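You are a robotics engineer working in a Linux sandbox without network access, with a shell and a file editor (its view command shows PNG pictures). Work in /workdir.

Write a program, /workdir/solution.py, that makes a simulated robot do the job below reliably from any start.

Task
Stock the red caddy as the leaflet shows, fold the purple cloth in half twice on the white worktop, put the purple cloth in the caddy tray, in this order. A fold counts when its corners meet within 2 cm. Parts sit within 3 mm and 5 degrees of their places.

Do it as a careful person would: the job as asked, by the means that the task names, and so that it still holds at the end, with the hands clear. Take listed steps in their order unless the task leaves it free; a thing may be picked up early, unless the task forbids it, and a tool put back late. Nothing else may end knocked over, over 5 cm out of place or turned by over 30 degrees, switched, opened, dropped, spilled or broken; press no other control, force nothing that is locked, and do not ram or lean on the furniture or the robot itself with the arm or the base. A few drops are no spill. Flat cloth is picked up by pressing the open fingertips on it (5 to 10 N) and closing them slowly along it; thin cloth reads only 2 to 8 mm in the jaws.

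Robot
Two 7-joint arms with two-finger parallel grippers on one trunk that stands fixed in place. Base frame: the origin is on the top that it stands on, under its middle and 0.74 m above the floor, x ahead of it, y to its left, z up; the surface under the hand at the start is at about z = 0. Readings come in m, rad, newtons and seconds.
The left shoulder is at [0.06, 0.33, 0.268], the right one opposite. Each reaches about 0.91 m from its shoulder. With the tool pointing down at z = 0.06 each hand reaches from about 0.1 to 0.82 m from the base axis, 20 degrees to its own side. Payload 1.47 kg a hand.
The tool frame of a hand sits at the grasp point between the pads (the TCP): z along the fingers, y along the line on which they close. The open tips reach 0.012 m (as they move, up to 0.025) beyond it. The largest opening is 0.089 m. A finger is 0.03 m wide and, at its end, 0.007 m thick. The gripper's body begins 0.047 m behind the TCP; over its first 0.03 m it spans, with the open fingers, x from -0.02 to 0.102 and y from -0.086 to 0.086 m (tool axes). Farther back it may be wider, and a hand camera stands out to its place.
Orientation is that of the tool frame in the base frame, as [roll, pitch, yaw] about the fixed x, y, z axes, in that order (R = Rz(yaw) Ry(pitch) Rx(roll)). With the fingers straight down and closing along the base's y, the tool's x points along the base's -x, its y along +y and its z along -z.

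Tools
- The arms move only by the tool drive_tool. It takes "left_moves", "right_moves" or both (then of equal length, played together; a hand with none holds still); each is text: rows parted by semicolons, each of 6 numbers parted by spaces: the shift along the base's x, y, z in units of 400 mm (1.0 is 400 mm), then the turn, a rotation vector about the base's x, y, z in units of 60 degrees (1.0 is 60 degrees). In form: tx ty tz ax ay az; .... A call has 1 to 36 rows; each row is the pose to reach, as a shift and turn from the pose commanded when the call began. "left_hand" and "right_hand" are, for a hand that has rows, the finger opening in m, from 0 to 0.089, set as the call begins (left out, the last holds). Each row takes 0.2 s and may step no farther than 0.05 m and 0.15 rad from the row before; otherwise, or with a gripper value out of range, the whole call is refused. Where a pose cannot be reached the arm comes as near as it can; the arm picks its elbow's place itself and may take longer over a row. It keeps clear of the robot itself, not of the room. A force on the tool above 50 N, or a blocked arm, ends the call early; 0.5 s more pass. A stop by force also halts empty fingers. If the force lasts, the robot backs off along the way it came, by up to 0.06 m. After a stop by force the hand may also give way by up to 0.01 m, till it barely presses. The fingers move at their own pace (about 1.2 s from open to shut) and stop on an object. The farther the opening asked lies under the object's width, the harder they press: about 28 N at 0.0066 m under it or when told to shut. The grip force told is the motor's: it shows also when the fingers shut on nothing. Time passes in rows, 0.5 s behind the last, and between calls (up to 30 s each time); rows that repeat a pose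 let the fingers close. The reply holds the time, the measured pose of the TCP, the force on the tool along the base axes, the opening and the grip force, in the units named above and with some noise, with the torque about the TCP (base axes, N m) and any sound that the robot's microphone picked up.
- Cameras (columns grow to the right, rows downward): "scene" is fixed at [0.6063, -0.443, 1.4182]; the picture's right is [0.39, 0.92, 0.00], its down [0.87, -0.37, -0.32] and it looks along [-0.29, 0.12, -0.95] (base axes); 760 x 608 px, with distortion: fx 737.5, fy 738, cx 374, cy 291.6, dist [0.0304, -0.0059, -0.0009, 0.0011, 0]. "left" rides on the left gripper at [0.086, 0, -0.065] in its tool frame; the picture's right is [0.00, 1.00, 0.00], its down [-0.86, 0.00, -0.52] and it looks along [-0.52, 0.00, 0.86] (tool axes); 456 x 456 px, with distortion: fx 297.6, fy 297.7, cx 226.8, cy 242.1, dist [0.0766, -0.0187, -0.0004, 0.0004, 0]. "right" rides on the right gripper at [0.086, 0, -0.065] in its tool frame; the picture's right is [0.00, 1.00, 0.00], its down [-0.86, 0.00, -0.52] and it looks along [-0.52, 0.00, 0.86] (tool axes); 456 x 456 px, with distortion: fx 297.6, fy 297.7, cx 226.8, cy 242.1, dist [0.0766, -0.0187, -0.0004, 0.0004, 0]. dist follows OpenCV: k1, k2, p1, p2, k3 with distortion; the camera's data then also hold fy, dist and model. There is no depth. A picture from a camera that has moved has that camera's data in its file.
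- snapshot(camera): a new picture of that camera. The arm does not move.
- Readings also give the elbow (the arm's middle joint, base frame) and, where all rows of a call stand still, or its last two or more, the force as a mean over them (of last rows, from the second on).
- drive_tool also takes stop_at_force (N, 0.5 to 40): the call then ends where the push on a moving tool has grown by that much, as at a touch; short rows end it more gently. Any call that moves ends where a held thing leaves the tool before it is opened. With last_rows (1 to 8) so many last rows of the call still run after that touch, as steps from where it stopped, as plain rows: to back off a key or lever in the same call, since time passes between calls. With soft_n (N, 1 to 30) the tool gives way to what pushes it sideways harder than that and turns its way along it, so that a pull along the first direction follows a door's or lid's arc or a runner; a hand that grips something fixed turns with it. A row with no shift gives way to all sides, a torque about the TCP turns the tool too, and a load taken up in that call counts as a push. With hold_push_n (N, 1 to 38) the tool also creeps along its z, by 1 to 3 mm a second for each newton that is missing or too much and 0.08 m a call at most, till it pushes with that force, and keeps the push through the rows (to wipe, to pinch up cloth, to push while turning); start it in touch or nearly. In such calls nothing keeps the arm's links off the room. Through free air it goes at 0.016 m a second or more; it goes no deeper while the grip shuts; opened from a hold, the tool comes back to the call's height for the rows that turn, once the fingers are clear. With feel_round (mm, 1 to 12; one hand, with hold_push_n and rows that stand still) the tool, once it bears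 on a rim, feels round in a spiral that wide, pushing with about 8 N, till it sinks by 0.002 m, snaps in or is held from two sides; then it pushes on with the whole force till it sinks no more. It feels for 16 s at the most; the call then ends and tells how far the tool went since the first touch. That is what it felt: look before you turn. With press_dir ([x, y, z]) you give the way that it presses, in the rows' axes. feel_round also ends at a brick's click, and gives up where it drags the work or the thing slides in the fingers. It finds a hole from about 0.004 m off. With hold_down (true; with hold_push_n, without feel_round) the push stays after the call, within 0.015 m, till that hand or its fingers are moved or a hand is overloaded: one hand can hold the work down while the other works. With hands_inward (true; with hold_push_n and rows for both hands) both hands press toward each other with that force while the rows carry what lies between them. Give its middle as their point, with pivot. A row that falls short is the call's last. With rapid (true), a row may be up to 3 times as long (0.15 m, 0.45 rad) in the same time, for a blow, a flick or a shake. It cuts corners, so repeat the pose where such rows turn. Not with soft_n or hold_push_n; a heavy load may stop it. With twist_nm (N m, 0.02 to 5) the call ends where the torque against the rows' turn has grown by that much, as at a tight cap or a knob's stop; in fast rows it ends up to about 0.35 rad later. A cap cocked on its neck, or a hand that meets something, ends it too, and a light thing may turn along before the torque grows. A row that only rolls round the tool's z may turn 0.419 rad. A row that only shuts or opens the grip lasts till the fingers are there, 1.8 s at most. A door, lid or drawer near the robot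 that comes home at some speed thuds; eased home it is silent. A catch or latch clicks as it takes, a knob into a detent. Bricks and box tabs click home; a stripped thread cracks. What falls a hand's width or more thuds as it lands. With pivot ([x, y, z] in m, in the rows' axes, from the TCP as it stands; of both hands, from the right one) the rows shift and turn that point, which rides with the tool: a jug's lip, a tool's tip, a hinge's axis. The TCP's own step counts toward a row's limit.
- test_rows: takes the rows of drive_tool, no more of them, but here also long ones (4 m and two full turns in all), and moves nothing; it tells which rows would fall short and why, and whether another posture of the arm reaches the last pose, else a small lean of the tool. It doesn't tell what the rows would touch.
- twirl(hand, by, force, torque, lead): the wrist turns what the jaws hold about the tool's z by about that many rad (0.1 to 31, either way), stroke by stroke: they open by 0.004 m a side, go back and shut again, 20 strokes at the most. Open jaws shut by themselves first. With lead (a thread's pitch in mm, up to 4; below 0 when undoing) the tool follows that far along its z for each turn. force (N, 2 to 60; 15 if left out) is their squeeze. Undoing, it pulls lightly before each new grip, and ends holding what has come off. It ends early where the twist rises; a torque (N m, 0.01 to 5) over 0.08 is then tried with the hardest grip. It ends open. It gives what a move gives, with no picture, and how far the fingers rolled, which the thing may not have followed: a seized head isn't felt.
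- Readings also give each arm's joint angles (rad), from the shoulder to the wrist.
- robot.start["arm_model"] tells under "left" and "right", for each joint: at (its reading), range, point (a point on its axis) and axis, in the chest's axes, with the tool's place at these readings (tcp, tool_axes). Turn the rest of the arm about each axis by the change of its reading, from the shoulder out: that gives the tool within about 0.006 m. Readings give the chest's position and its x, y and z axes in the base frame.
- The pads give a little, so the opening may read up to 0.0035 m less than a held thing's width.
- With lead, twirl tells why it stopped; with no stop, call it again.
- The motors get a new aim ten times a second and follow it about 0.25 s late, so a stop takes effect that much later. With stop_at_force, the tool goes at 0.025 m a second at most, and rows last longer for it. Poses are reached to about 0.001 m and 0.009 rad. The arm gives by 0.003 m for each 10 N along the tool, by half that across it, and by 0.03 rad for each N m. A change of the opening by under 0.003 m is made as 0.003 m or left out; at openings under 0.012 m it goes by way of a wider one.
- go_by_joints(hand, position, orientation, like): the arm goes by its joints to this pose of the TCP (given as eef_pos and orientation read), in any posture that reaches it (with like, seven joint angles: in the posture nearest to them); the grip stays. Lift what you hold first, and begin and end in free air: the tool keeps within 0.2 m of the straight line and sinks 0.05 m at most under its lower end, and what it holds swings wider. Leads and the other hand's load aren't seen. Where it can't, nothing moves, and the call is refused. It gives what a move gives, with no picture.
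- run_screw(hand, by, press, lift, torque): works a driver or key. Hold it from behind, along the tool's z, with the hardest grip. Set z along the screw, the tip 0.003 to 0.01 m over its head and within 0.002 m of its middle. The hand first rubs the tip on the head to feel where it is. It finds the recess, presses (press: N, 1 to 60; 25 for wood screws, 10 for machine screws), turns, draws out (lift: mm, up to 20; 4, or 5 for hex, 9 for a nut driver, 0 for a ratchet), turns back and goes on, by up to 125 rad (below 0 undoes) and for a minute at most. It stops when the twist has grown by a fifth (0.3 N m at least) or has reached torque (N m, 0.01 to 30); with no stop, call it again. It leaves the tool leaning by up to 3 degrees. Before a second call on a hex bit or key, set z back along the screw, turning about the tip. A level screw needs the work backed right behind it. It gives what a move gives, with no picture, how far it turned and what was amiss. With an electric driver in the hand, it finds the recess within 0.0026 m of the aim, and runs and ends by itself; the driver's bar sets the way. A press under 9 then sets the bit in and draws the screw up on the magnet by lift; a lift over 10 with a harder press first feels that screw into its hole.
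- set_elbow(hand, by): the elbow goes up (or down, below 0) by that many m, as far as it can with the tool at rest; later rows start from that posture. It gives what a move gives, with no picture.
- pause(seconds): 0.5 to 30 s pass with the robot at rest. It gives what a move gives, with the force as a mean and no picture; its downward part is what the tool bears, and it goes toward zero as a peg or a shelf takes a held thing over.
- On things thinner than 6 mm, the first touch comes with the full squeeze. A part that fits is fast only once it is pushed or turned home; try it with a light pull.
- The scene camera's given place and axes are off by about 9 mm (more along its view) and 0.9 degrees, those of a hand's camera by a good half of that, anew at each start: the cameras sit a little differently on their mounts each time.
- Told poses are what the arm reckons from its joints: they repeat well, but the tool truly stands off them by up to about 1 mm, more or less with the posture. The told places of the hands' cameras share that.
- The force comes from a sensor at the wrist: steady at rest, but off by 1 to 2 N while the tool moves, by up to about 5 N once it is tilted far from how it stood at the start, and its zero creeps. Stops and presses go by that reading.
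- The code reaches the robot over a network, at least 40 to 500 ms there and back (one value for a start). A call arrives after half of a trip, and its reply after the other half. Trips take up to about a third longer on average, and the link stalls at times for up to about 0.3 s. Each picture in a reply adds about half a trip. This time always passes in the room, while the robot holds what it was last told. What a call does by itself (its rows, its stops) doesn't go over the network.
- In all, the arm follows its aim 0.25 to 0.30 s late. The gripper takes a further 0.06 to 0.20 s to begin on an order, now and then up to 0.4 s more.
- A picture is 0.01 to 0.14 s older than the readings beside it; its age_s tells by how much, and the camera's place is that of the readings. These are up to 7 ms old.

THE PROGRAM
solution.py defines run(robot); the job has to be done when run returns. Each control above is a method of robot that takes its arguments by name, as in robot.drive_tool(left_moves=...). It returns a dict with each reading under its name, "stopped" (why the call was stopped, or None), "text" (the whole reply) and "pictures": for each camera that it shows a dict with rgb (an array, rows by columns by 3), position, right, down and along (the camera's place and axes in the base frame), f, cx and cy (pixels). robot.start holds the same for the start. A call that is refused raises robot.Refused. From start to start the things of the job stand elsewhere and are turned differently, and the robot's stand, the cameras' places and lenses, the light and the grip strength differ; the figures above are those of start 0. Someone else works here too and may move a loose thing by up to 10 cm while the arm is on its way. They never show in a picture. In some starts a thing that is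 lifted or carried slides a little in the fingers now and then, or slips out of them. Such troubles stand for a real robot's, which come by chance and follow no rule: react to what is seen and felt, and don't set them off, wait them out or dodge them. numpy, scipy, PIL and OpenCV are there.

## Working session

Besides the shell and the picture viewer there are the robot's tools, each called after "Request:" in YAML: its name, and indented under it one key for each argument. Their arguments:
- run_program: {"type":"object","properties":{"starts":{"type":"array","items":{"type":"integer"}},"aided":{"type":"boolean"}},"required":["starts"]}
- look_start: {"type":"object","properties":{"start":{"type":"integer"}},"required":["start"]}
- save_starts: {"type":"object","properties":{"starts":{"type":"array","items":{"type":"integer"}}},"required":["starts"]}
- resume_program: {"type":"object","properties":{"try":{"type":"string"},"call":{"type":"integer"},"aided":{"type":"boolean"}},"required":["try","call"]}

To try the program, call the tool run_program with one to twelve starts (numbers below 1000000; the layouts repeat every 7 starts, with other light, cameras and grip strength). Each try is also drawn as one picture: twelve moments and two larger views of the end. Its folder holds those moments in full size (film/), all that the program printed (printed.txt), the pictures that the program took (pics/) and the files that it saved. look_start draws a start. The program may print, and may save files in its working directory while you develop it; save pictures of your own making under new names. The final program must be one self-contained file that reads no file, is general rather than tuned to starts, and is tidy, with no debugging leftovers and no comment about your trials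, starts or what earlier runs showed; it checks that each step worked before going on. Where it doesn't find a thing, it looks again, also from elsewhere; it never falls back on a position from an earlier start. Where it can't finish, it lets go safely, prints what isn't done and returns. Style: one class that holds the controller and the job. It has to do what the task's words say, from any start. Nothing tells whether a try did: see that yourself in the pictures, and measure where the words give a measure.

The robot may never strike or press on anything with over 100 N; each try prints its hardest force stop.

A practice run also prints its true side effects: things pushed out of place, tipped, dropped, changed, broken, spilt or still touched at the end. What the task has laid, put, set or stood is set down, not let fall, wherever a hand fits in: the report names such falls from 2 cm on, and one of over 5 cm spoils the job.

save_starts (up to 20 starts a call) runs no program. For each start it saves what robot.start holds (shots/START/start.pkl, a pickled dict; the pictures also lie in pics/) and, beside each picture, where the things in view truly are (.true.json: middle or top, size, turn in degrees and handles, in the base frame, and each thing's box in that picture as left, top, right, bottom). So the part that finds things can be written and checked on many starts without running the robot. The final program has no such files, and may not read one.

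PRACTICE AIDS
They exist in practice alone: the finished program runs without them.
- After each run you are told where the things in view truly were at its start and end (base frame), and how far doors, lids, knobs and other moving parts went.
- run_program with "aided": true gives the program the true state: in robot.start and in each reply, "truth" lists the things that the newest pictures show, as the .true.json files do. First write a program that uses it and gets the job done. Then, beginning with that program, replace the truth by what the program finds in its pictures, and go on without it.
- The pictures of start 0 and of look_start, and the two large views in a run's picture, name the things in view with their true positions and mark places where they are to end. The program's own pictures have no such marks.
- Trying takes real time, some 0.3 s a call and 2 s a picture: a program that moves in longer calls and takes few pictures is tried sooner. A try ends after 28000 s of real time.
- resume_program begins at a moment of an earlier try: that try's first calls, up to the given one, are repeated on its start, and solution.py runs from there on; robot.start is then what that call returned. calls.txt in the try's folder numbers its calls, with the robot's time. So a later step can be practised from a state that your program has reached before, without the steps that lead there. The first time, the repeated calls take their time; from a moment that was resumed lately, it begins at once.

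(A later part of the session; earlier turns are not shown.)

```bash
cd /workdir; wc -l src/*.py; cat src/00_head.py; cat mk.sh mkf.sh mkc.sh
```

```text
  213 src/00_head.py
  375 src/10_vision.py
   96 src/15_cloth_vision.py
  158 src/20_motion.py
  476 src/30_stock.py
  363 src/40_cloth.py
   22 src/90_run.py
 1703 total
"""Stocks the caddy, folds the cloth in half twice and lays it in the caddy's tray."""
from types import SimpleNamespace

import cv2
import numpy as np
from scipy import ndimage
from scipy.optimize import least_squares
from scipy.sparse import coo_matrix, csgraph
from scipy.spatial.distance import cdist
from scipy.spatial.transform import Rotation

HANDS = ("left", "right")
UP = np.array([0.0, 0.0, 1.0])

# The kit in the leaflet's order. `profile` is a part's outline as (radius, height) from foot to top, `lines`
# the circles that show on it, `paint` its colours as (colour, from, to), `grip` its width in the jaws, `depth`
# how far under its top it is taken, `seat` its socket's place along the caddy's row, `ring` that socket's rim.
CAN = dict(profile=[(0.024, 0.0), (0.026, 0.0018), (0.026, 0.098), (0.025, 0.102), (0.025, 0.130), (0.021, 0.134)],
           lines=[(0.026, 0.0958), (0.026, 0.0995), (0.025, 0.102)], grip=0.052, depth=0.024, ring=0.029)
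PARTS = [
    SimpleNamespace(name="cleaner can", paint=[("blue", 0.0, 0.094), ("blue", 0.1, 0.13)], seat=-0.0985, **CAN),
    SimpleNamespace(name="dye can", paint=[("red", 0.0, 0.094), ("red", 0.1, 0.13)], seat=-0.0375, **CAN),
    SimpleNamespace(name="developer can", paint=[("white", 0.0, 0.094), ("white", 0.1, 0.13)], seat=0.0615, **CAN),
    SimpleNamespace(name="lamp", paint=[("yellow", 0.0, 0.068), ("black", 0.076, 0.104)], seat=0.012,
                    profile=[(0.0138, 0.0), (0.0138, 0.077), (0.017, 0.077), (0.017, 0.101), (0.014, 0.104)],
                    lines=[(0.017, 0.077)], grip=0.034, depth=0.009, ring=0.017),
    SimpleNamespace(name="crayon", paint=[("green", 0.0, 0.068), ("white", 0.072, 0.086)], seat=0.1095,
                    profile=[(0.012, 0.0), (0.012, 0.0675), (0.009, 0.071), (0.008, 0.071), (0.008, 0.082), (0.004, 0.086)],
                    lines=[(0.008, 0.071)], grip=0.024, depth=0.005, ring=0.015),
]
HUES = {"red": (-22, 16, 0.35), "yellow": (28, 64, 0.45), "green": (85, 170, 0.25),
        "blue": (190, 236, 0.3), "purple": (243, 305, 0.16)}    # from hue, to hue, least saturation
RIM_Z = 0.0415          # the sockets' rims, above the worktop
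FLOOR_Z = 0.004         # the floor of the sockets and of the tray
CLOTH = 0.31            # the cloth's side
CORNER_SHARES = np.array([0.33, 0.27, 0.26])    # how much of small discs round a flat corner is cloth
HEAP_Z = 0.062          # the crumpled cloth is no higher than this
TRAY = (0.039, 0.257, -0.130, 0.130)    # the tray in the caddy's own axes, from the middle of the row
# Upright posts (x, y, radius, top) that the hand keeps off: the mast's bracket, and what stands taller.
BRACKET = (0.045, 0.0, 0.03, 0.104)
TALL = [(-0.005, 0.0, 0.03, 1.0), (0.06, 0.33, 0.055, 1.0), (0.06, -0.33, 0.055, 1.0)] + [
    (-0.14, y, 0.06, 0.3) for y in np.arange(-0.45, 0.0, 0.05)]
WORKTOP = ((-0.15, -0.885), (0.407, 0.405))     # the part of the robot's worktop that the hands get at
JAWS_OPEN = 0.089
PUSH = 6.5              # how hard the fingertips press on cloth
MODE = "X"
CHECK = True
DRIFT = 0.0
LAY = ((0.18, 0.33, 0), (0.185, 0.28, 0), (0.25, 0.21, 0.25), (0.33, 0.12, 0.55), (0.41, 0.045, 0.8), (0.475, 0.008, 1))
LANDING = ((0.382, -0.36, 0.16, 30, 0), (0.382, -0.33, 0.12, 32, 0), (0.38, -0.28, 0.075, 35, 0),
           (0.375, -0.24, 0.042, 35, 1), (0.371, -0.21, 0.024, 35, 2.3), (0.366, -0.175, 0.012, 35, 4))
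SLOWLY = (0.0415, 0.038, 0.033, 0.027, 0.02, 0.012)
GIVE = 0.0003           # how far the arm gives along the tool, for each newton
CAMERA_AT = np.array([0.086, 0.0, -0.065])                                       # in the tool frame
CAMERA_AXES = np.array([[0, 1, 0], [-0.8556, 0, -0.5177], [-0.5177, 0, 0.8556]])  # right, down, along


class Trouble(Exception):
    """A step did not work out."""


# ---------------------------------------------------------------- geometry

def unit(v):
    v = np.asarray(v, float)
    return v / np.maximum(np.linalg.norm(v, axis=-1, keepdims=True), 1e-12)


def heading(degrees):
    return np.array([np.cos(np.radians(degrees)), np.sin(np.radians(degrees)), 0.0])


def bearing(v):
    return float(np.degrees(np.arctan2(v[1], v[0])))


def wrap(degrees):
    return (degrees + 180.0) % 360.0 - 180.0


def yaw_of(axes):
    """The way that the tool's camera side faces, whatever its lean."""
    return bearing(np.cross(axes[:, 1], -UP))


def at_height(p, z):
    return np.array([p[0], p[1], z], float)


def turn(vector):
    return Rotation.from_rotvec(vector).as_matrix()


def turn_between(axes, target):
    return Rotation.from_matrix(target @ axes.T).as_rotvec()


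def tool(yaw, lean=0.0, toward=None):
    """Fingers down with the camera's side toward `yaw`, the wrist leaning toward `toward` (degrees)."""
    upright = np.column_stack([heading(yaw), heading(yaw - 90.0), -UP])
    return turn(np.radians(lean) * heading((yaw if toward is None else toward) + 90.0)) @ upright


def aimed(eye, target, side):
    """The tool pose that has its camera at `eye`, looking at `target`, the picture's top toward `side`."""
    along = unit(np.asarray(target, float) - eye)
    right = unit(np.cross(along, heading(side)))
    axes = Rotation.from_matrix(np.column_stack([right, np.cross(along, right), along]) @ CAMERA_AXES).as_matrix()
    return eye - axes @ CAMERA_AT, axes


def tip_reach(opening):
    """How far the fingertips stand beyond the grasp point."""
    return 0.025 - 0.013 * (opening / JAWS_OPEN) ** 2.3


def tipped(point, axes, opening=0.0):
    """The tool pose that has the fingertips' lowest edge at a point."""
    return point - axes @ (0.015 * np.clip(-axes[2, 0] / 0.1, -1, 1), 0.0, tip_reach(opening)), axes


def hand_boxes(opening):
    """The hand as boxes (low corner, high corner) in the tool frame; the first six are the fingers."""
    half, tip = opening / 2, tip_reach(opening)
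    finger = [((-0.016, half, tip - 0.02), (0.016, half + 0.009, tip)),
              ((-0.016, half, tip - 0.044), (0.016, half + 0.014, tip - 0.02)),
              ((-0.018, half, -0.06), (0.018, half + 0.04, tip - 0.044))]
    other = [((a[0], -b[1], a[2]), (b[0], -a[1], b[2])) for a, b in finger]
    body = [((-0.025, -0.052, -0.17), (0.036, 0.052, -0.047)),
            ((-0.06, -0.03, -0.12), (-0.025, 0.03, -0.085)),
            ((0.036, -0.02, -0.12), (0.112, 0.02, -0.062))]
    return np.array(finger + other + body)


def hand_points(opening):
    """Points spread through the hand, in the tool frame."""
    points = []
    for low, high in hand_boxes(opening):
        ticks = [np.linspace(a, b, int((b - a) / step) + 2) for a, b, step in zip(low, high, (0.006, 0.006, 0.015))]
        points.append(np.stack(np.meshgrid(*ticks), -1).reshape(-1, 3))
    return np.vstack(points)


def clearance(points, posts):
    """The least distance, up to 2 cm, from the points to upright posts (x, y, radius, top)."""
    posts = np.reshape(posts, (-1, 4))
    gaps = [0.02]
    for top in np.unique(posts[:, 3]):
        low, some = points[points[:, 2] < top + 0.02], posts[posts[:, 3] == top]
        gaps.append(np.maximum(cdist(low[:, :2], some[:, :2]) - some[:, 2], low[:, 2:] - top).min(initial=0.02))
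    return min(gaps)


def nearness(distance, within):
    """1 at no distance, falling smoothly to 0 at `within`."""
    return np.clip(1 - distance / within, 0.0, None) ** 2


def cheapest_way(grid, cost, start, goal):
    """A smooth line over a grid of places, from start to goal, along which the cost sums up least."""
    places, index = grid.reshape(-1, 3), np.arange(cost.size).reshape(cost.shape)
    pairs = [(index[1:], index[:-1]), (index[:, 1:], index[:, :-1]),
             (index[1:, 1:], index[:-1, :-1]), (index[1:, :-1], index[:-1, 1:])]
    one, other = (np.concatenate([pair[k].ravel() for pair in pairs]) for k in (0, 1))
    weights = np.linalg.norm(places[one] - places[other], axis=1) * (cost.flat[one] + cost.flat[other])
    first, last = (np.linalg.norm((places - end)[:, :2], axis=1).argmin() for end in (start, goal))
    toward = csgraph.dijkstra(coo_matrix((weights, (one, other)), (cost.size, cost.size)), False, last, True)[1]
    cells = [first]
    while cells[-1] != last:
        cells.append(toward[cells[-1]])
    return np.vstack([start, ndimage.gaussian_filter1d(places[cells], 2, axis=0, mode="nearest")[2:-2], goal])


def height_of(part):
    return part.profile[-1][1]


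def radius_at(part, height):
    radii, heights = np.transpose(part.profile)
    return np.interp(height, heights, radii, left=0.0, right=0.0)


def above_rim(part):
    """What shows of a seated part, as a part of its own that stands on the rim."""
    cut = RIM_Z - FLOOR_Z
    return SimpleNamespace(
        profile=[(radius_at(part, cut), 0.0)] + [(radius, z - cut) for radius, z in part.profile if z > cut],
        lines=[(radius, z - cut) for radius, z in part.lines],
        paint=[(colour, max(low - cut, 0.0), high - cut) for colour, low, high in part.paint])


def posts_of(part, foot, axis=UP):
    """Upright posts that together cover a part."""
    if axis[2] > 0.98:
        return [(foot[0], foot[1], radius, foot[2] + top) for radius, top in part.profile[1:]]
    middles = foot + np.outer(np.linspace(0.1, 0.9, 6) * height_of(part), axis)
    return [(x, y, part.grip * 0.6, z + part.grip / 2) for x, y, z in middles]


def part_points(part, foot, axis):
    """Points round a part's foot and top."""
    first = unit(np.cross(axis, UP if abs(axis[2]) < 0.7 else heading(0)))
    angles = np.radians(np.arange(0, 360, 30))[:, None]
    circle = part.grip / 2 * (np.cos(angles) * first + np.sin(angles) * np.cross(axis, first))
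    return np.vstack([foot + share * height_of(part) * axis + circle for share in (0.0, 0.5, 1.0)])


def on_caddy(caddy, across, along, z):
    """A point given in the caddy's own axes; `caddy` is (x, y, yaw) of the middle of its row."""
    return at_height(caddy, z) + np.multiply.outer(across, heading(caddy[2])) \
        + np.multiply.outer(along, heading(caddy[2] + 90.0))


#!/bin/bash
cat "$@" > /workdir/solution.py
#!/bin/bash
cd /workdir; ./mk.sh src/*.py dev/model.py dev/cals.py dev/dbg.py dev/cl.py "$@"; python3 -c "import solution"
#!/bin/bash
cd /workdir; ./mk.sh src/00_head.py src/10_vision.py $(ls src/15_*.py 2>/dev/null) src/20_motion.py src/30_stock.py $(ls src/40_*.py 2>/dev/null) dev/model.py dev/cals.py dev/dbg.py dev/cl.py "$@"; python3 -c "import solution"
```

```bash
cd /workdir; cat src/40_cloth.py
```

```text
    # ------------------------------------------------------------ holding the cloth

    def fingers_at(self, hand, point, yaw, opening=0.0):
        """The pose with the fingertips at a point: upright, but leaning out where the arm's own column is near."""
        out = at_height(point, 0.0) - self.base(hand)
        lean = np.interp(np.linalg.norm(out) + 0.2 * point[2], (0.12, 0.2, 0.204), (23, 7, 0))
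        return tipped(np.array(point, float), tool(yaw, lean, bearing(out)), opening)

    def fingertips(self, hand):
        position, axes = self.pose(hand)
        return position + axes[:, 2] * tip_reach(self.opening(hand))

    def raised(self, hand, by):
        return self.fingertips(hand) + UP * by, yaw_of(self.aim[hand][1])

    def span(self):
        return np.linalg.norm(self.fingertips("left") - self.fingertips("right"))

    def holds(self, hand):
        return 0.0007 < self.opening(hand) < 0.02

    def wait_aside(self, hand):
        """Takes an empty hand up and out of the other's way."""
        way = 10.0 if hand == "left" else -55.0
        position = self.around(hand, way, 0.42, 0.3)
        if not self.arrived(hand, position):
            self.shift(hand, UP * max(0.16 - self.aim[hand][0][2], 0.0))
            self.swing(hand, position, tool(way))

    def fits(self, hand, position, axes):
        """Whether the arm reaches a pose, with room for the hand and with the wrist free to turn outward."""
        roll = wrap(yaw_of(axes) - bearing(position - self.base(hand))) * (1 if hand == "left" else -1)
        posts = self.obstacles() + TALL
        if hand == "left" and np.linalg.norm((position - self.base("right"))[:2]) < 0.19:
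            return False
        if hand == "right" and self.holds("left"):
            other, other_axes = self.pose("left")
            posts += [(*(other + ahead * other_axes[:, 0])[:2], radius, 1.0) for ahead, radius in ((0, 0.075), (0.09, 0.04))]
        return (-85 < roll < 165 and self.posture(hand, position, axes)[1] < 0.015
                and clearance(hand_points(0.04) @ axes.T + position, posts) > 0.003)

    def hover(self, hand, position, axes, jaws):
        """Brings an empty hand to a pose, from above."""
        start, start_axes = self.aim[hand]
        if np.linalg.norm(position - start) > 0.12 or np.linalg.norm(turn_between(start_axes, axes)) > 0.8:
            self.shift(hand, UP * max(0.13 - start[2], 0.0))
            if not self.swing(hand, at_height(position, max(position[2], 0.13)), axes):
                raise Trouble(f"the {hand} hand can't get over the cloth")
        above = at_height(position, max(position[2], self.aim[hand][0][2])), axes
        if self.move(hand, above, above, (position, axes), jaws=jaws, step=0.035, rest=1) \
                or not self.arrived(hand, position, 0.006):
            raise Trouble(f"the {hand} hand can't get down to the cloth")

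    def press(self, hand, point, yaw, opening, push, rows):
        """Presses the fingertips on the cloth."""
        self.hover(hand, *self.fingers_at(hand, at_height(point, 0.014), yaw, opening), opening)
        self.shift(hand, -UP * 0.026, step=0.005, stop_at_force=4)
        self.shift(hand, np.zeros(3), rest=rows, hold_push_n=push)

    def pinch(self, grips, openings=(0.04,)):
        """Presses the open fingertips on the cloth at (point, yaw) and closes them along it, through these openings.

        Returns whether every hand caught it.
        """
        for hand, (point, yaw) in grips.items():
            self.press(hand, point, yaw, openings[0], PUSH, 3)
        for width in (*openings[1:], 0.0):
            self.drive({hand: [self.aim[hand]] for hand in grips}, jaws=dict.fromkeys(grips, width),
                       rest=0 if width else 5, hold_push_n=PUSH)
        return all(self.holds(hand) for hand in grips)

    def through(self, hand, places):
        """Tool poses through places (fingertips, yaw), with others between them so that the wrist doesn't wind up."""
        poses = []
        for (start, start_yaw), (end, yaw) in zip([self.raised(hand, 0.0)] + places, places):
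            before, after = (bearing(np.subtract(point, self.base(hand))) for point in (start, end))
            turned = wrap(yaw - after) - wrap(start_yaw - before) + wrap(after - before)
            poses += [self.fingers_at(hand, np.add(start, end) / 2, start_yaw + turned / 2),
                      self.fingers_at(hand, end, yaw)]
        return poses

    def tow(self, poses, step, rest):
        """Takes the hands that hold the cloth through poses, together."""
        if self.drive(poses, step=step, rest=rest) or not all(self.holds(hand) for hand in poses):
            raise Trouble("the cloth slipped out of a hand")
        if not all(self.arrived(hand, way[-1][0], 0.01) for hand, way in poses.items()):
            raise Trouble("the hands could not carry the cloth all the way")

    def carry(self, ways, step=0.02, rest=1):
        """Takes the fingertips that hold the cloth through places (point, yaw)."""
        self.tow({hand: self.through(hand, places) for hand, places in ways.items()}, step, rest)

    def carry_between(self, middles, span, **options):
        """Carries the cloth between both hands, which face outward and keep `span` apart along y."""
        half = heading(90) * span / 2
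        self.carry({"left": [(middle + half, 90) for middle in middles],
                    "right": [(middle - half, -90) for middle in middles]}, **options)

    def release(self, hands, opening=0.04):
        """Opens the fingers and draws them back."""
        self.drive({hand: [self.aim[hand]] for hand in hands}, jaws=dict.fromkeys(hands, opening))
        self.drive({hand: [(self.aim[hand][0] - 0.08 * self.aim[hand][1][:, 2], self.aim[hand][1])] for hand in hands},
                   step=0.02)

    # ------------------------------------------------------------ spreading the cloth

    def view_cloth(self, expected=-0.24):
        """The cloth from above, through the right hand's camera, from as many places along y as it takes."""
        views = []
        for y in sorted((-0.24, -0.42, -0.05, 0.1, -0.65), key=lambda y: abs(y - expected)):
            self.shift("right", UP * max(0.13 - self.aim["right"][0][2], 0.0), jaws=JAWS_OPEN)
            if self.swing("right", np.array([0.3, y, 0.27]), tool(0, -8)):
                views.append(self.look("right"))
                plan = cloth_plan(views)
                if plan is not None and (self.holds("left") or np.mean(plan.hidden) < 0.1):
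                    return plan
        return cloth_plan(views) if views else None

    def way_in(self, hand, point, yaw):
        """A yaw near this one, or else its opposite, that lets the hand pinch upright at a point; or None."""
        ways = yaw + np.array([0, -10, 10, -20, 20, 180]) if point[0] < WORKTOP[1][0] - 0.02 else ()
        return next((way for way in ways if self.fits(hand, *tipped(point, tool(way)))), None)

    def best_tip(self, plan, hand, toward=None):
        """Of the tips that a hand gets at, the farthest one toward a bearing, or else the one most like a corner."""
        def cost(tip):
            off = tip.shares - CORNER_SHARES
            total = np.maximum(off, -off / 2) @ (0.5, 1.0, 0.5)
            if toward is not None:
                total -= 6 * tip.at @ heading(toward)
            elif self.holds("left"):
                total += np.interp(np.linalg.norm((tip.at - self.fingertips("left"))[:2]), (0.305, 0.33), (0, 0.5))
            return total + sum(0.1 * nearness(np.linalg.norm(tip.at - at), 0.02) for at in self.tried)

        for tip in sorted(tips_of(plan) if plan else [], key=cost):
            if (hand == "right" or tip.at[1] < -0.075) \
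                    and self.way_in(hand, tip.at - 0.02 * tip.out, bearing(tip.out)) is not None:
                return tip
        return None

    def take_tip(self, hand, seen):
        """Looks at a tip from straight above and pinches it."""
        if seen is None:
            raise Trouble(f"the {hand} hand gets at no tip of the cloth")
        self.tried.append(seen.at)
        for side in bearing(seen.out) + np.array([0, 45, -45, 90, -90, 135, -135, 180]):
            over = at_height(seen.at + 0.015 * heading(side), 0.16) - tool(side) @ CAMERA_AT, tool(side)
            if self.fits(hand, *over):
                self.hover(hand, *over, 0.06)
                break
        plan = cloth_plan([self.look(hand)])
        tips = [tip for tip in (tips_of(plan) if plan else []) if np.linalg.norm(tip.at - seen.at) < 0.035]
        if not tips:
            raise Trouble("the cloth is not where it was")
        tip = min(tips, key=lambda tip: tip.shares[:2].sum() + 3 * np.linalg.norm(tip.at - seen.at))
        for depth in (0.009, 0.014):
            point, yaw, opening = bite_of(plan, tip, depth)
            way = self.way_in(hand, point, yaw)
            if way is not None and self.pinch({hand: (point, way)}, [opening]):
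                return
            self.release([hand], opening)
        raise Trouble("the cloth could not be pinched")

    def take_flank(self, plan):
        """Pinches the cloth with the right hand a little short of the end opposite the left hand, and to one side."""
        held = at_height(self.fingertips("left"), 0.0)
        end = plan.outline[np.linalg.norm(plan.outline - held, axis=1).argmax()]
        flanks = plan.outline[np.abs(np.linalg.norm(plan.outline - end, axis=1) - 0.075) < 0.001]
        for at in sorted(flanks, key=lambda at: -abs(np.cross(at - held, unit(end - held))[2])):
            out = outward(plan, at)
            way = self.way_in("right", at - 0.012 * out, bearing(out))
            if way is not None and self.pinch({"right": (at - 0.012 * out, way)}):
                return
        raise Trouble("the cloth's side could not be pinched")

    def lay_alone(self, hand):
        """Lets the cloth hang from one hand and lays it along the worktop, so that its lowest corner trails."""
        point, yaw = self.raised(hand, max(0.2 - self.fingertips(hand)[2], 0.0))
        middle = np.array([0.3, -0.2, max(point[2], 0.25)])
        self.tow({hand: [tipped(point, self.aim[hand][1]), self.fingers_at(hand, middle, yaw)]}, 0.03, 0)
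        roll = np.clip(wrap(yaw - bearing(middle - self.base(hand))), -60, 60)
        end = -0.68 if hand == "right" else -0.32
        way = [(np.array([0.31, y, z]), bearing((0.31, y, 0.0) - self.base(hand)) + roll)
               for y, z in ((-0.08, 0.44), (end / 2 - 0.02, 0.33), (end, 0.012))]
        self.carry({hand: way[:1]}, 0.03, rest=6)
        self.carry({hand: way[1:]}, 0.02)
        self.release([hand])

    def stretch(self):
        """Lifts the cloth in both hands and draws them apart till it is taut; returns their distance."""
        def tension():
            return (self.state["right_ft_force"][1] - self.state["left_ft_force"][1]) / 2

        span = np.clip(0.255, self.span() - 0.05, self.span() - 0.005)
        self.carry({hand: [self.raised(hand, 0.05)] for hand in HANDS}, rest=0)
        self.carry_between([(0.3, -0.1 - span / 2, 0.34)], span, step=0.025, rest=5)
        slack = tension()
        while span < 0.425 and tension() < slack + 0.7:
            span += 0.006
            self.carry_between([(0.3, -0.1 - span / 2, 0.34)], span, rest=2)
        return span - 0.008

    def lay_out(self, span):
        """Lays the cloth down toward the worktop's edge and a little over it, if it proves to hang by one whole side."""
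        y = -0.083 - span / 2
        way = [(x, y + DRIFT * share, z) for x, z, share in LAY]
        self.carry_between([(0.3, y, 0.33), way[0]], span, step=0.03, rest=6)
        self.carry_between(way[1:4], span, step=0.018)
        laid = plan_grid((LAY[2][0] - 0.055, y - 0.13), (LAY[2][0] - 0.01, y + 0.12), 0.005, 0.002)
        if purple_share([self.look(hand) for hand in HANDS], laid) < 0.95 and CHECK:
            return False
        self.carry_between(way[4:], span, rest=2)
        self.release(HANDS)
        return True

    def draw_over_edge(self, span, y, end):
        """Lowers the hanging cloth before the worktop and draws it back over the edge, which smooths it."""
        self.carry_between([(0.435, y, self.fingertips("left")[2]), (0.435, y, 0.097)], span, rest=2)
        self.carry_between([(0.39, y, 0.057), (0.33, y, 0.022), (end, y, 0.005)], span, step=0.012, rest=2)

    def spread(self, plan, as_found):
        """Gets two neighbouring corners into the hands and lays the cloth out flat by them.

        Where no corner shows, the cloth is trailed till it ends in one. Held by that corner and off its diagonal,
        it lies down with a neighbouring corner standing out alone.
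        """
        tip = self.best_tip(plan, "left", None if as_found else 90)
        long = tip is not None and tip.at[1] - plan.outline[:, 1].min() > 1.2 * CLOTH
        if tip is None or not (long or as_found and tip.shares[1] < 0.31):
            self.take_tip("right", self.best_tip(plan, "right", 90))
            return self.lay_alone("right")
        self.wait_aside("right")
        self.take_tip("left", tip)
        self.carry({"left": [self.raised("left", 0.03), ((0.35, -0.12, 0.05), 10)]}, 0.015)
        if long:
            self.take_flank(self.view_cloth(-0.42))
        else:
            self.take_tip("right", self.best_tip(self.view_cloth(), "right"))
        span = self.stretch()
        if long or not (0.25 < span < 0.305 and self.lay_out(span)):
            self.draw_over_edge(span, -0.135 - span / 2, 0.17)
            self.release(["right"])
            self.take_tip("right", self.best_tip(self.view_cloth(), "right", 20))
            span = self.stretch()
            if not 0.25 < span < 0.305:
                raise Trouble("the cloth does not hang by one side")
            if MODE == "Y":
                self.draw_over_edge(span, -0.095 - span / 2, 0.215)
                return self.release(HANDS)
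            self.draw_over_edge(span, -0.095 - span / 2, 0.23)
            self.carry_between([(0.27, -0.095 - span / 2, 0.25)], span, step=0.03)
            if not self.lay_out(span):
                raise Trouble("the cloth does not hang by one side")

    # ------------------------------------------------------------ folding the cloth

    def flatten(self, corners):
        """Presses the curl out of the spread cloth's two near corners."""
        for hand, corner, inward in (("right", corners[0], 45), ("left", corners[1], -45)):
            self.press(hand, corner + 0.016 * heading(inward), 0 if hand == "right" else 45, 0.0, 8, 10)
            self.release([hand], 0.0)
            self.wait_aside(hand)

    def lift_by_midline(self, left, right, turns, openings):
        """Pinches the cloth at both ends of a line, the hands in these turns, and lifts it till its halves hang together."""
        way = unit(left - right)
        grips = {"left": (left - 0.013 * way, bearing(way)), "right": (right + 0.013 * way, bearing(-way))}
        for hands in turns:
            if not self.pinch({hand: grips[hand] for hand in hands}, openings):
                raise Trouble("the cloth's edge could not be pinched")
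        self.carry({hand: [self.raised(hand, 0.166)] for hand in HANDS}, 0.018, rest=2)
        return self.span()

    def fold_first(self, corners):
        """Lifts the spread cloth by its middle and draws it back onto the worktop over the edge."""
        half = np.linalg.norm(corners[1] - corners[0]) / 2 + 0.002
        span = self.lift_by_midline(corners[1] + half * unit(corners[2] - corners[1]),
                                    corners[0] + half * unit(corners[3] - corners[0]), [["right"], ["left"]], [0.04])
        self.draw_over_edge(span, -0.235, 0.25)
        self.release(HANDS)

    def fold_second(self, corners):
        """Lifts the strip by its middle and lays it down toward the caddy.

        Both hands close at once and slowly, so that both layers rise into one ridge. The left hand, which has the
        open edges, leans and runs ahead, so that it draws their corners even.
        """
        self.wait_aside("right")
        span = self.lift_by_midline(corners[2:].mean(0), corners[:2].mean(0), [HANDS], SLOWLY)
        self.land(span)

    def land(self, span):
        poses = {hand: [] for hand in HANDS}
        for x, y, z, lean, ahead in LANDING:
            point = np.array([x, y, z])
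            poses["left"].append(tipped(point, tool(0, lean, 90)))
            poses["right"].append(self.fingers_at("right", point - span * heading(ahead), 180))
        self.tow({hand: way[:1] for hand, way in poses.items()}, 0.02, 4)
        self.tow({hand: way[1:] for hand, way in poses.items()}, 0.012, 2)
        self.release(HANDS, 0.022)

    def stow(self, corners):
        """Draws the folded cloth by its crease over the caddy's wall into the tray."""
        way = unit(corners[1] + corners[2] - corners[0] - corners[3])
        point = corners[1:3].mean(0) - 0.005 * way
        if not self.pinch({"right": (point, bearing(way) - 90)}):
            raise Trouble("the folded cloth could not be pinched")
        self.carry({"right": [(on_caddy(self.caddy, *place), self.caddy[2] + yaw) for place, yaw in (
            ((0.165, -0.17, 0.087), 10), ((0.145, -0.11, 0.092), 10), ((0.145, -0.04, 0.057), 0),
            ((0.148, 0.03, 0.027), 0), ((0.148, 0.085, 0.011), 0))]}, step=0.012, rest=2)
        self.release(["right"], 0.035)

    def in_tray(self, corners):
        across_row, along_row, _ = np.transpose((corners - at_height(self.caddy, 0.0)) @ tool(self.caddy[2]))
        return np.all((across_row > TRAY[0]) & (across_row < TRAY[1]) & (np.abs(along_row) < TRAY[3]))

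    def put_down(self):
        """After a mishap: lays what the hands still hold of the cloth on the worktop."""
        self.drive({hand: [self.aim[hand]] for hand in HANDS}, rest=3)
        holding = [hand for hand in HANDS if self.holds(hand)][-1:]
        for hand in HANDS:
            if hand not in holding:
                self.release([hand])
                self.wait_aside(hand)
        for hand in holding:
            try:
                self.lay_alone(hand)
            except Trouble:
                self.shift(hand, -UP * max(self.fingertips(hand)[2] - 0.06, 0.0), step=0.02)
                self.release([hand])

    def fold_and_stow(self):
        """Looks at the cloth and takes the next step that its shape calls for, till it lies folded in the tray."""
        done, self.tried = 0, []
        for attempt in range(40):
            self.wait_aside("left")
            plan = self.view_cloth(0.1 if done == 3 else -0.24)
            if plan is None:
                raise Trouble("the cloth was not found")
            sheet = oblong(plan, (0.19, 0.25), (0.3, 0.325))
            strip = oblong(plan, (0.145, 0.168), (0.3, 0.325)) if done == 1 else None
            square = oblong(plan, (0.145, 0.17), (0.135, 0.175), 22) if done >= 2 else None
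            if square is not None and self.in_tray(square):
                return
            try:
                if square is not None:
                    self.stow(square)
                    done = 3
                elif strip is not None:
                    self.fold_second(strip)
                    done = 2
                elif sheet is not None:
                    self.flatten(sheet)
                    self.fold_first(sheet)
                    done = 1
                else:
                    done = 0
                    self.spread(plan, attempt < 1)
            except Trouble as trouble:
                print(f"Trying again: {trouble}")
                self.put_down()
        raise Trouble("the cloth could not be folded and laid in the tray")
```

```bash
cd /workdir; cat src/15_cloth_vision.py src/20_motion.py src/90_run.py
```

```text
# ---------------------------------------------------------------- the cloth

def cloth_plan(views, z=0.002):
    """The cloth from above, a millimetre to the cell: the places that are purple in every view that shows them."""
    def judged(grid):
        pixels = [project(view, grid) for view in views]
        shown = [pick(view.free, at) for view, at in zip(views, pixels)]
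        bare = [seen & (sample(view.masks["purple"], at) < 0.5) for view, at, seen in zip(views, pixels, shown)]
        return np.any(shown, axis=0) & ~np.any(bare, axis=0), np.any(shown, axis=0)

    coarse = plan_grid(WORKTOP[0], np.add(WORKTOP[1], 0.06), 0.006, z)
    labels, count = ndimage.label(ndimage.binary_opening(judged(coarse)[0]))
    if not count:
        return None
    spots = coarse[labels == np.bincount(labels[labels > 0]).argmax()]
    grid = plan_grid(spots.min(0) - 0.07, spots.max(0) + 0.07, 0.001, z)
    cloth, shown = judged(grid)
    labels = ndimage.label(ndimage.binary_closing(cloth, iterations=1))[0]
    cloth = ndimage.binary_fill_holes(labels == np.bincount(labels[labels > 0]).argmax())
    outline = max(cv2.findContours(np.uint8(cloth), cv2.RETR_EXTERNAL, cv2.CHAIN_APPROX_NONE)[0], key=len)[:, 0]
    cells = outline[:, 1], outline[:, 0]
    return SimpleNamespace(grid=grid, cloth=cloth, outline=grid[cells], hidden=disc_mean(~shown, 10)[cells] > 0.01)


def on_plan(plan, layer, points):
    return pick(layer, (points - plan.grid[0, 0])[..., 1::-1] / 0.001)


def disc_mean(layer, radius):
    disc = np.float32(np.hypot(*np.ogrid[-radius:radius + 1, -radius:radius + 1]) <= radius)
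    return cv2.filter2D(np.float32(layer), -1, disc / disc.sum(), borderType=cv2.BORDER_CONSTANT)


def outward(plan, at):
    """The way out of the cloth at a place of its outline."""
    return unit(at - plan.grid[plan.cloth & (np.linalg.norm(plan.grid - at, axis=2) < 0.02)].mean(0))


def tips_of(plan):
    """The outline's pointed places, each with the way that it points and the cloth's share of discs round it."""
    shares = np.column_stack([on_plan(plan, disc_mean(plan.cloth, radius), plan.outline) for radius in (7, 16, 32)])
    blunt = shares[:, :2].mean(1)
    tips = []
    for k in np.flatnonzero((blunt == ndimage.minimum_filter1d(blunt, 41, mode="wrap")) & ~plan.hidden):
        at = plan.outline[k]
        if all(np.linalg.norm(at - tip.at) > 0.01 for tip in tips):
            tips.append(SimpleNamespace(at=at, out=outward(plan, at), shares=shares[k]))
    return tips


def quadrangle(plan):
    """The corners of the four straight sides that fit the cloth's outline, and how far the outline strays from them."""
    outline = plan.outline[:, :2]
    corners = cv2.boxPoints(cv2.minAreaRect(np.float32(outline * 1000))) / 1000.0
    for _ in range(3):
        ways = unit(np.roll(corners, -1, 0) - corners)
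        normals = ways[:, ::-1] * (1, -1)
        off = np.abs(outline @ normals.T - (corners * normals).sum(1))
        lines = [cv2.fitLine(np.float32(outline[off.argmin(1) == k] * 1000), cv2.DIST_L1, 0, 0.01, 0.01).ravel()
                 for k in range(4)]
        rows = np.array([(way_y, -way_x, (way_y * x - way_x * y) / 1000) for way_x, way_y, x, y in lines])
        corners = np.array([np.linalg.lstsq(rows[[k - 1, k], :2], rows[[k - 1, k], 2], rcond=None)[0] for k in range(4)])
    return np.column_stack([corners, np.zeros(4)]), float(off.min(1).max())


def oblong(plan, across_x, along_y, turned=0.0):
    """The corners (near right, near left, far left, far right) if the cloth lies as a neat oblong of this size."""
    corners, stray = quadrangle(plan)
    corners = corners[np.argsort([(turned - 90.0 - bearing(corner - corners.mean(0))) % 360 for corner in corners])]
    sides = np.linalg.norm(corners - np.roll(corners, -1, 0), axis=1)
    fits = all(low < side < high for side, (low, high) in zip(sides, (along_y, across_x) * 2))
    return corners if fits and stray < 0.009 else None


def bite_of(plan, tip, depth):
    """Where, which way and how wide the open fingers go down to take in a tip: a narrow one by its last `depth`."""
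    if tip.shares[1] > 0.24:
        return tip.at - (depth + 0.011) * tip.out, bearing(tip.out), 0.04
    near = plan.grid[plan.cloth & (np.linalg.norm(plan.grid - tip.at, axis=2) < 0.06)]
    off = np.linalg.norm(near - tip.at, axis=1)
    end, rest = near[off < 0.012], near[off > 0.018]
    options = []
    for yaw in bearing(tip.out) + np.arange(-90, 91, 5):
        out, side = heading(yaw), heading(yaw + 90)
        middle = out * ((end @ out).max() - depth + 0.015) + side * (end @ side).mean()
        beyond = np.maximum(np.abs((rest - middle) @ np.column_stack([out, side])) - (0.015, 0.022), 0.0)
        options.append((nearness(np.linalg.norm(beyond, axis=1), 0.016).sum() + abs(yaw - bearing(tip.out)) / 5, yaw, middle))
    _, yaw, middle = min(options, key=lambda option: option[0])
    return middle, yaw, 0.03


def purple_share(views, points):
    """How many of the points that the views show are cloth in them."""
    pixels = [project(view, points) for view in views]
    shown = sum(pick(view.free, at).sum() for view, at in zip(views, pixels))
    return sum(pick(view.free & view.masks["purple"], at).sum() for view, at in zip(views, pixels)) / max(shown, 1)
class Job:
    """Drives the two arms through the whole job."""

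    def __init__(self, robot):
        self.robot = robot
        self.state = robot.start
        self.arms = robot.start["arm_model"]
        self.chest = np.array(robot.start["chest position"], float)
        self.aim = {hand: self.pose(hand) for hand in HANDS}
        self.mount = {hand: np.zeros(6) for hand in HANDS}
        self.caddy = None
        self.white = {hand: np.full(3, 200.0) for hand in HANDS}
        self.loose = {}
        self.held = None
        self.tried = []
        self.heap = []
        self.stocked = []

    # ------------------------------------------------------------ the arms

    def pose(self, hand):
        return (np.array(self.state[hand + "_eef_pos"], float),
                Rotation.from_euler("xyz", self.state[hand + "_orientation"]).as_matrix())

    def opening(self, hand):
        return self.state[hand + "_width"]

    def base(self, hand):
        return at_height(self.chest + self.arms[hand]["point"][0], 0.0)

    def around(self, hand, degrees, radius, z):
        return at_height(self.base(hand) + radius * heading(degrees), z)

    def chain(self, hand, angles):
        """The tool's pose and every joint's point and axis at these joint angles."""
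        arm = self.arms[hand]
        axes, shift, points, lines = np.eye(3), np.zeros(3), [], []
        for point, axis, change in zip(arm["point"], unit(arm["axis"]), np.subtract(angles, arm["at"])):
            points.append(axes @ (self.chest + point) + shift)
            lines.append(axes @ axis)
            step = turn(lines[-1] * change)
            axes, shift = step @ axes, step @ (shift - points[-1]) + points[-1]
        return (axes @ (self.chest + arm["tcp"]) + shift, axes @ np.transpose(arm["tool_axes"]),
                np.array(points), np.array(lines))

    def posture(self, hand, position, axes):
        """Joint angles with the elbow up for a tool pose, and how far they miss it."""
        limits = np.array(self.arms[hand]["range"])
        sign = np.sign(self.arms[hand]["axis"][0][2])
        way = bearing(position - 0.247 * axes[:, 2] - self.base(hand))
        roll = wrap(way - yaw_of(axes))
        angles = np.array([np.radians(way) * sign, -0.3, 0.0, 2.0, 0.0, 1.4, np.radians(roll) * sign])
        for _ in range(60):
            now, now_axes, points, lines = self.chain(hand, angles)
            miss = np.r_[position - now, 0.3 * turn_between(now_axes, axes), -0.3 * angles[2]]
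            if np.linalg.norm(miss) < 3e-4:
                break
            slope = np.vstack([np.cross(lines, now - points).T, 0.3 * lines.T, 0.3 * np.eye(7)[2]])
            step = np.linalg.solve(slope.T @ slope + 1e-4 * np.eye(7), slope.T @ miss)
            angles = np.clip(angles + step * min(1.0, 0.5 / np.abs(step).max()), limits[:, 0], limits[:, 1])
        return angles, float(np.linalg.norm(miss))

    def rows_text(self, hand, poses):
        start, start_axes = self.aim[hand]
        rows, before = [], np.zeros(3)
        for position, axes in poses:
            vector = turn_between(start_axes, axes)
            before = min(vector, vector - 2 * np.pi * unit(vector), key=lambda v: np.linalg.norm(v - before))
            rows.append(" ".join(f"{v:.5f}" for v in np.r_[(position - start) / 0.4, before / np.radians(60)]))
        return "; ".join(rows)

    def reaches(self, hand, *poses):
        reply = self.robot.test_rows(**{hand + "_moves": self.rows_text(hand, poses)})
        return "short" not in reply["text"]

    def drive(self, ways, step=0.045, jaws=None, rest=0, **options):
        """Takes each hand through its poses, together; returns why the motion was stopped, if it was."""
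        rows = {hand: [self.aim[hand]] for hand in ways}
        for goals in zip(*ways.values()):
            legs = {}
            for hand, (position, axes) in zip(ways, goals):
                start, start_axes = rows[hand][-1]
                legs[hand] = (start, position - start, start_axes, turn_between(start_axes, axes))
            count = max(1, *(int(np.ceil(max(np.linalg.norm(shift) / step, np.linalg.norm(vector) / 0.14)))
                             for _, shift, _, vector in legs.values()))
            for hand, (start, shift, start_axes, vector) in legs.items():
                rows[hand] += [(start + shift * s, turn(vector * s) @ start_axes)
                               for s in np.arange(1, count + 1) / count]
        rows = {hand: poses[1:] + poses[-1:] * rest for hand, poses in rows.items()}
        for first in range(0, len(next(iter(rows.values()))), 36):
            call = {hand + "_moves": self.rows_text(hand, poses[first:first + 36]) for hand, poses in rows.items()}
            call.update({hand + "_hand": float(width) for hand, width in (jaws or {}).items()})
            self.state = self.robot.drive_tool(**call, **options)
            astray = "out of reach" in self.state["text"] or self.state["stopped"]
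            for hand, poses in rows.items():
                self.aim[hand] = poses[first:first + 36][-1]
                if astray or "hold_push_n" in options or not self.arrived(hand, self.aim[hand][0], 0.008):
                    position, axes = self.pose(hand)
                    give = 0.0 if astray else GIVE * self.state[hand + "_ft_force"][2]
                    self.aim[hand] = position - UP * give, axes
            if astray:
                break
        return self.state["stopped"]

    def move(self, hand, *poses, jaws=None, **options):
        return self.drive({hand: poses}, jaws=None if jaws is None else {hand: jaws}, **options)

    def shift(self, hand, by, **options):
        return self.move(hand, (self.aim[hand][0] + by, self.aim[hand][1]), **options)

    def set_jaws(self, hand, width):
        return self.move(hand, self.aim[hand], jaws=width)

    def arrived(self, hand, position, within=0.004):
        return np.linalg.norm(self.pose(hand)[0] - position) < within

    def swing(self, hand, position, axes):
        """Goes by the joints, through free air, into the elbow-up posture for this pose."""
        like = self.posture(hand, position, axes)[0]
        try:
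            self.state = self.robot.go_by_joints(
                hand=hand, position=position.tolist(), like=like.tolist(),
                orientation=Rotation.from_matrix(axes).as_euler("xyz").tolist())
        except self.robot.Refused:
            return False
        there = not self.state["stopped"] and self.arrived(hand, position)
        self.aim[hand] = (position, axes) if there else self.pose(hand)
        return there

    def along(self, hand, line, axes, step):
        """Even poses along a line, seen from above, that come to `axes` without winding up the wrist."""
        start, start_axes = self.aim[hand]
        rolls = [wrap(yaw_of(a) - bearing(p - self.base(hand))) for p, a in ((start, start_axes), (line[-1], axes))]
        leans = [turn_between(tool(0), turn(-np.radians(yaw_of(a)) * UP) @ a) for a in (start_axes, axes)]
        covered = np.r_[0.0, np.cumsum(np.linalg.norm(np.diff(line[:, :2], axis=0), axis=1) + 1e-6)]
        count = int(max(covered[-1] / step, abs(rolls[1] - rolls[0]) / 7, np.linalg.norm(leans[1] - leans[0]) / 0.12))
        poses = []
        for s in np.arange(1, count + 1) / (count + 1):
            position = np.array([np.interp(s * covered[-1], covered, line[:, 0]),
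                                 np.interp(s * covered[-1], covered, line[:, 1]), np.interp(s, (0, 1), line[[0, -1], 2])])
            yaw = bearing(position - self.base(hand)) + np.interp(s, (0, 1), rolls)
            poses.append((position, turn(np.radians(yaw) * UP) @ turn(leans[0] + s * (leans[1] - leans[0])) @ tool(0)))
        return poses + [(line[-1], axes)]

    def park(self, hand):
        """Turns an arm straight out to its own side, where it is least in the other's way."""
        way = 90.0 if hand == "left" else -90.0
        return self.swing(hand, self.around(hand, way, 0.52, 0.32), tool(way))

    def look(self, hand):
        """A new picture from a hand's camera, with the camera's corrected place."""
        picture = self.robot.snapshot(camera=hand)["pictures"][hand]
        return view_of(picture, self.mount[hand], self.opening(hand), self.white[hand])

    def look_from(self, hand, eye, target, side):
        """A view from this place, or None if the arm can't get its camera there."""
        return self.look(hand) if self.swing(hand, *aimed(np.array(eye, float), target, side)) else None


    # ------------------------------------------------------------ the job

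    def prepare(self):
        for hand, other in zip(HANDS, HANDS[::-1]):
            self.park(other)
            self.calibrate(hand)

    def run(self):
        steps = [(self.prepare, "find the caddy"), (self.stock, "stock the caddy"),
                 (self.fold_and_stow, "fold the cloth twice and put it in the tray")]
        for done, (step, _) in enumerate(steps):
            try:
                step()
            except (Trouble, self.robot.Refused) as trouble:
                print(f"Giving up: {trouble}. Not done: {'; '.join(words for _, words in steps[done:])}.")
                return
        print("Done: the caddy is stocked, and the folded cloth lies in its tray.")


def run(robot):
    Job(robot).run()
```

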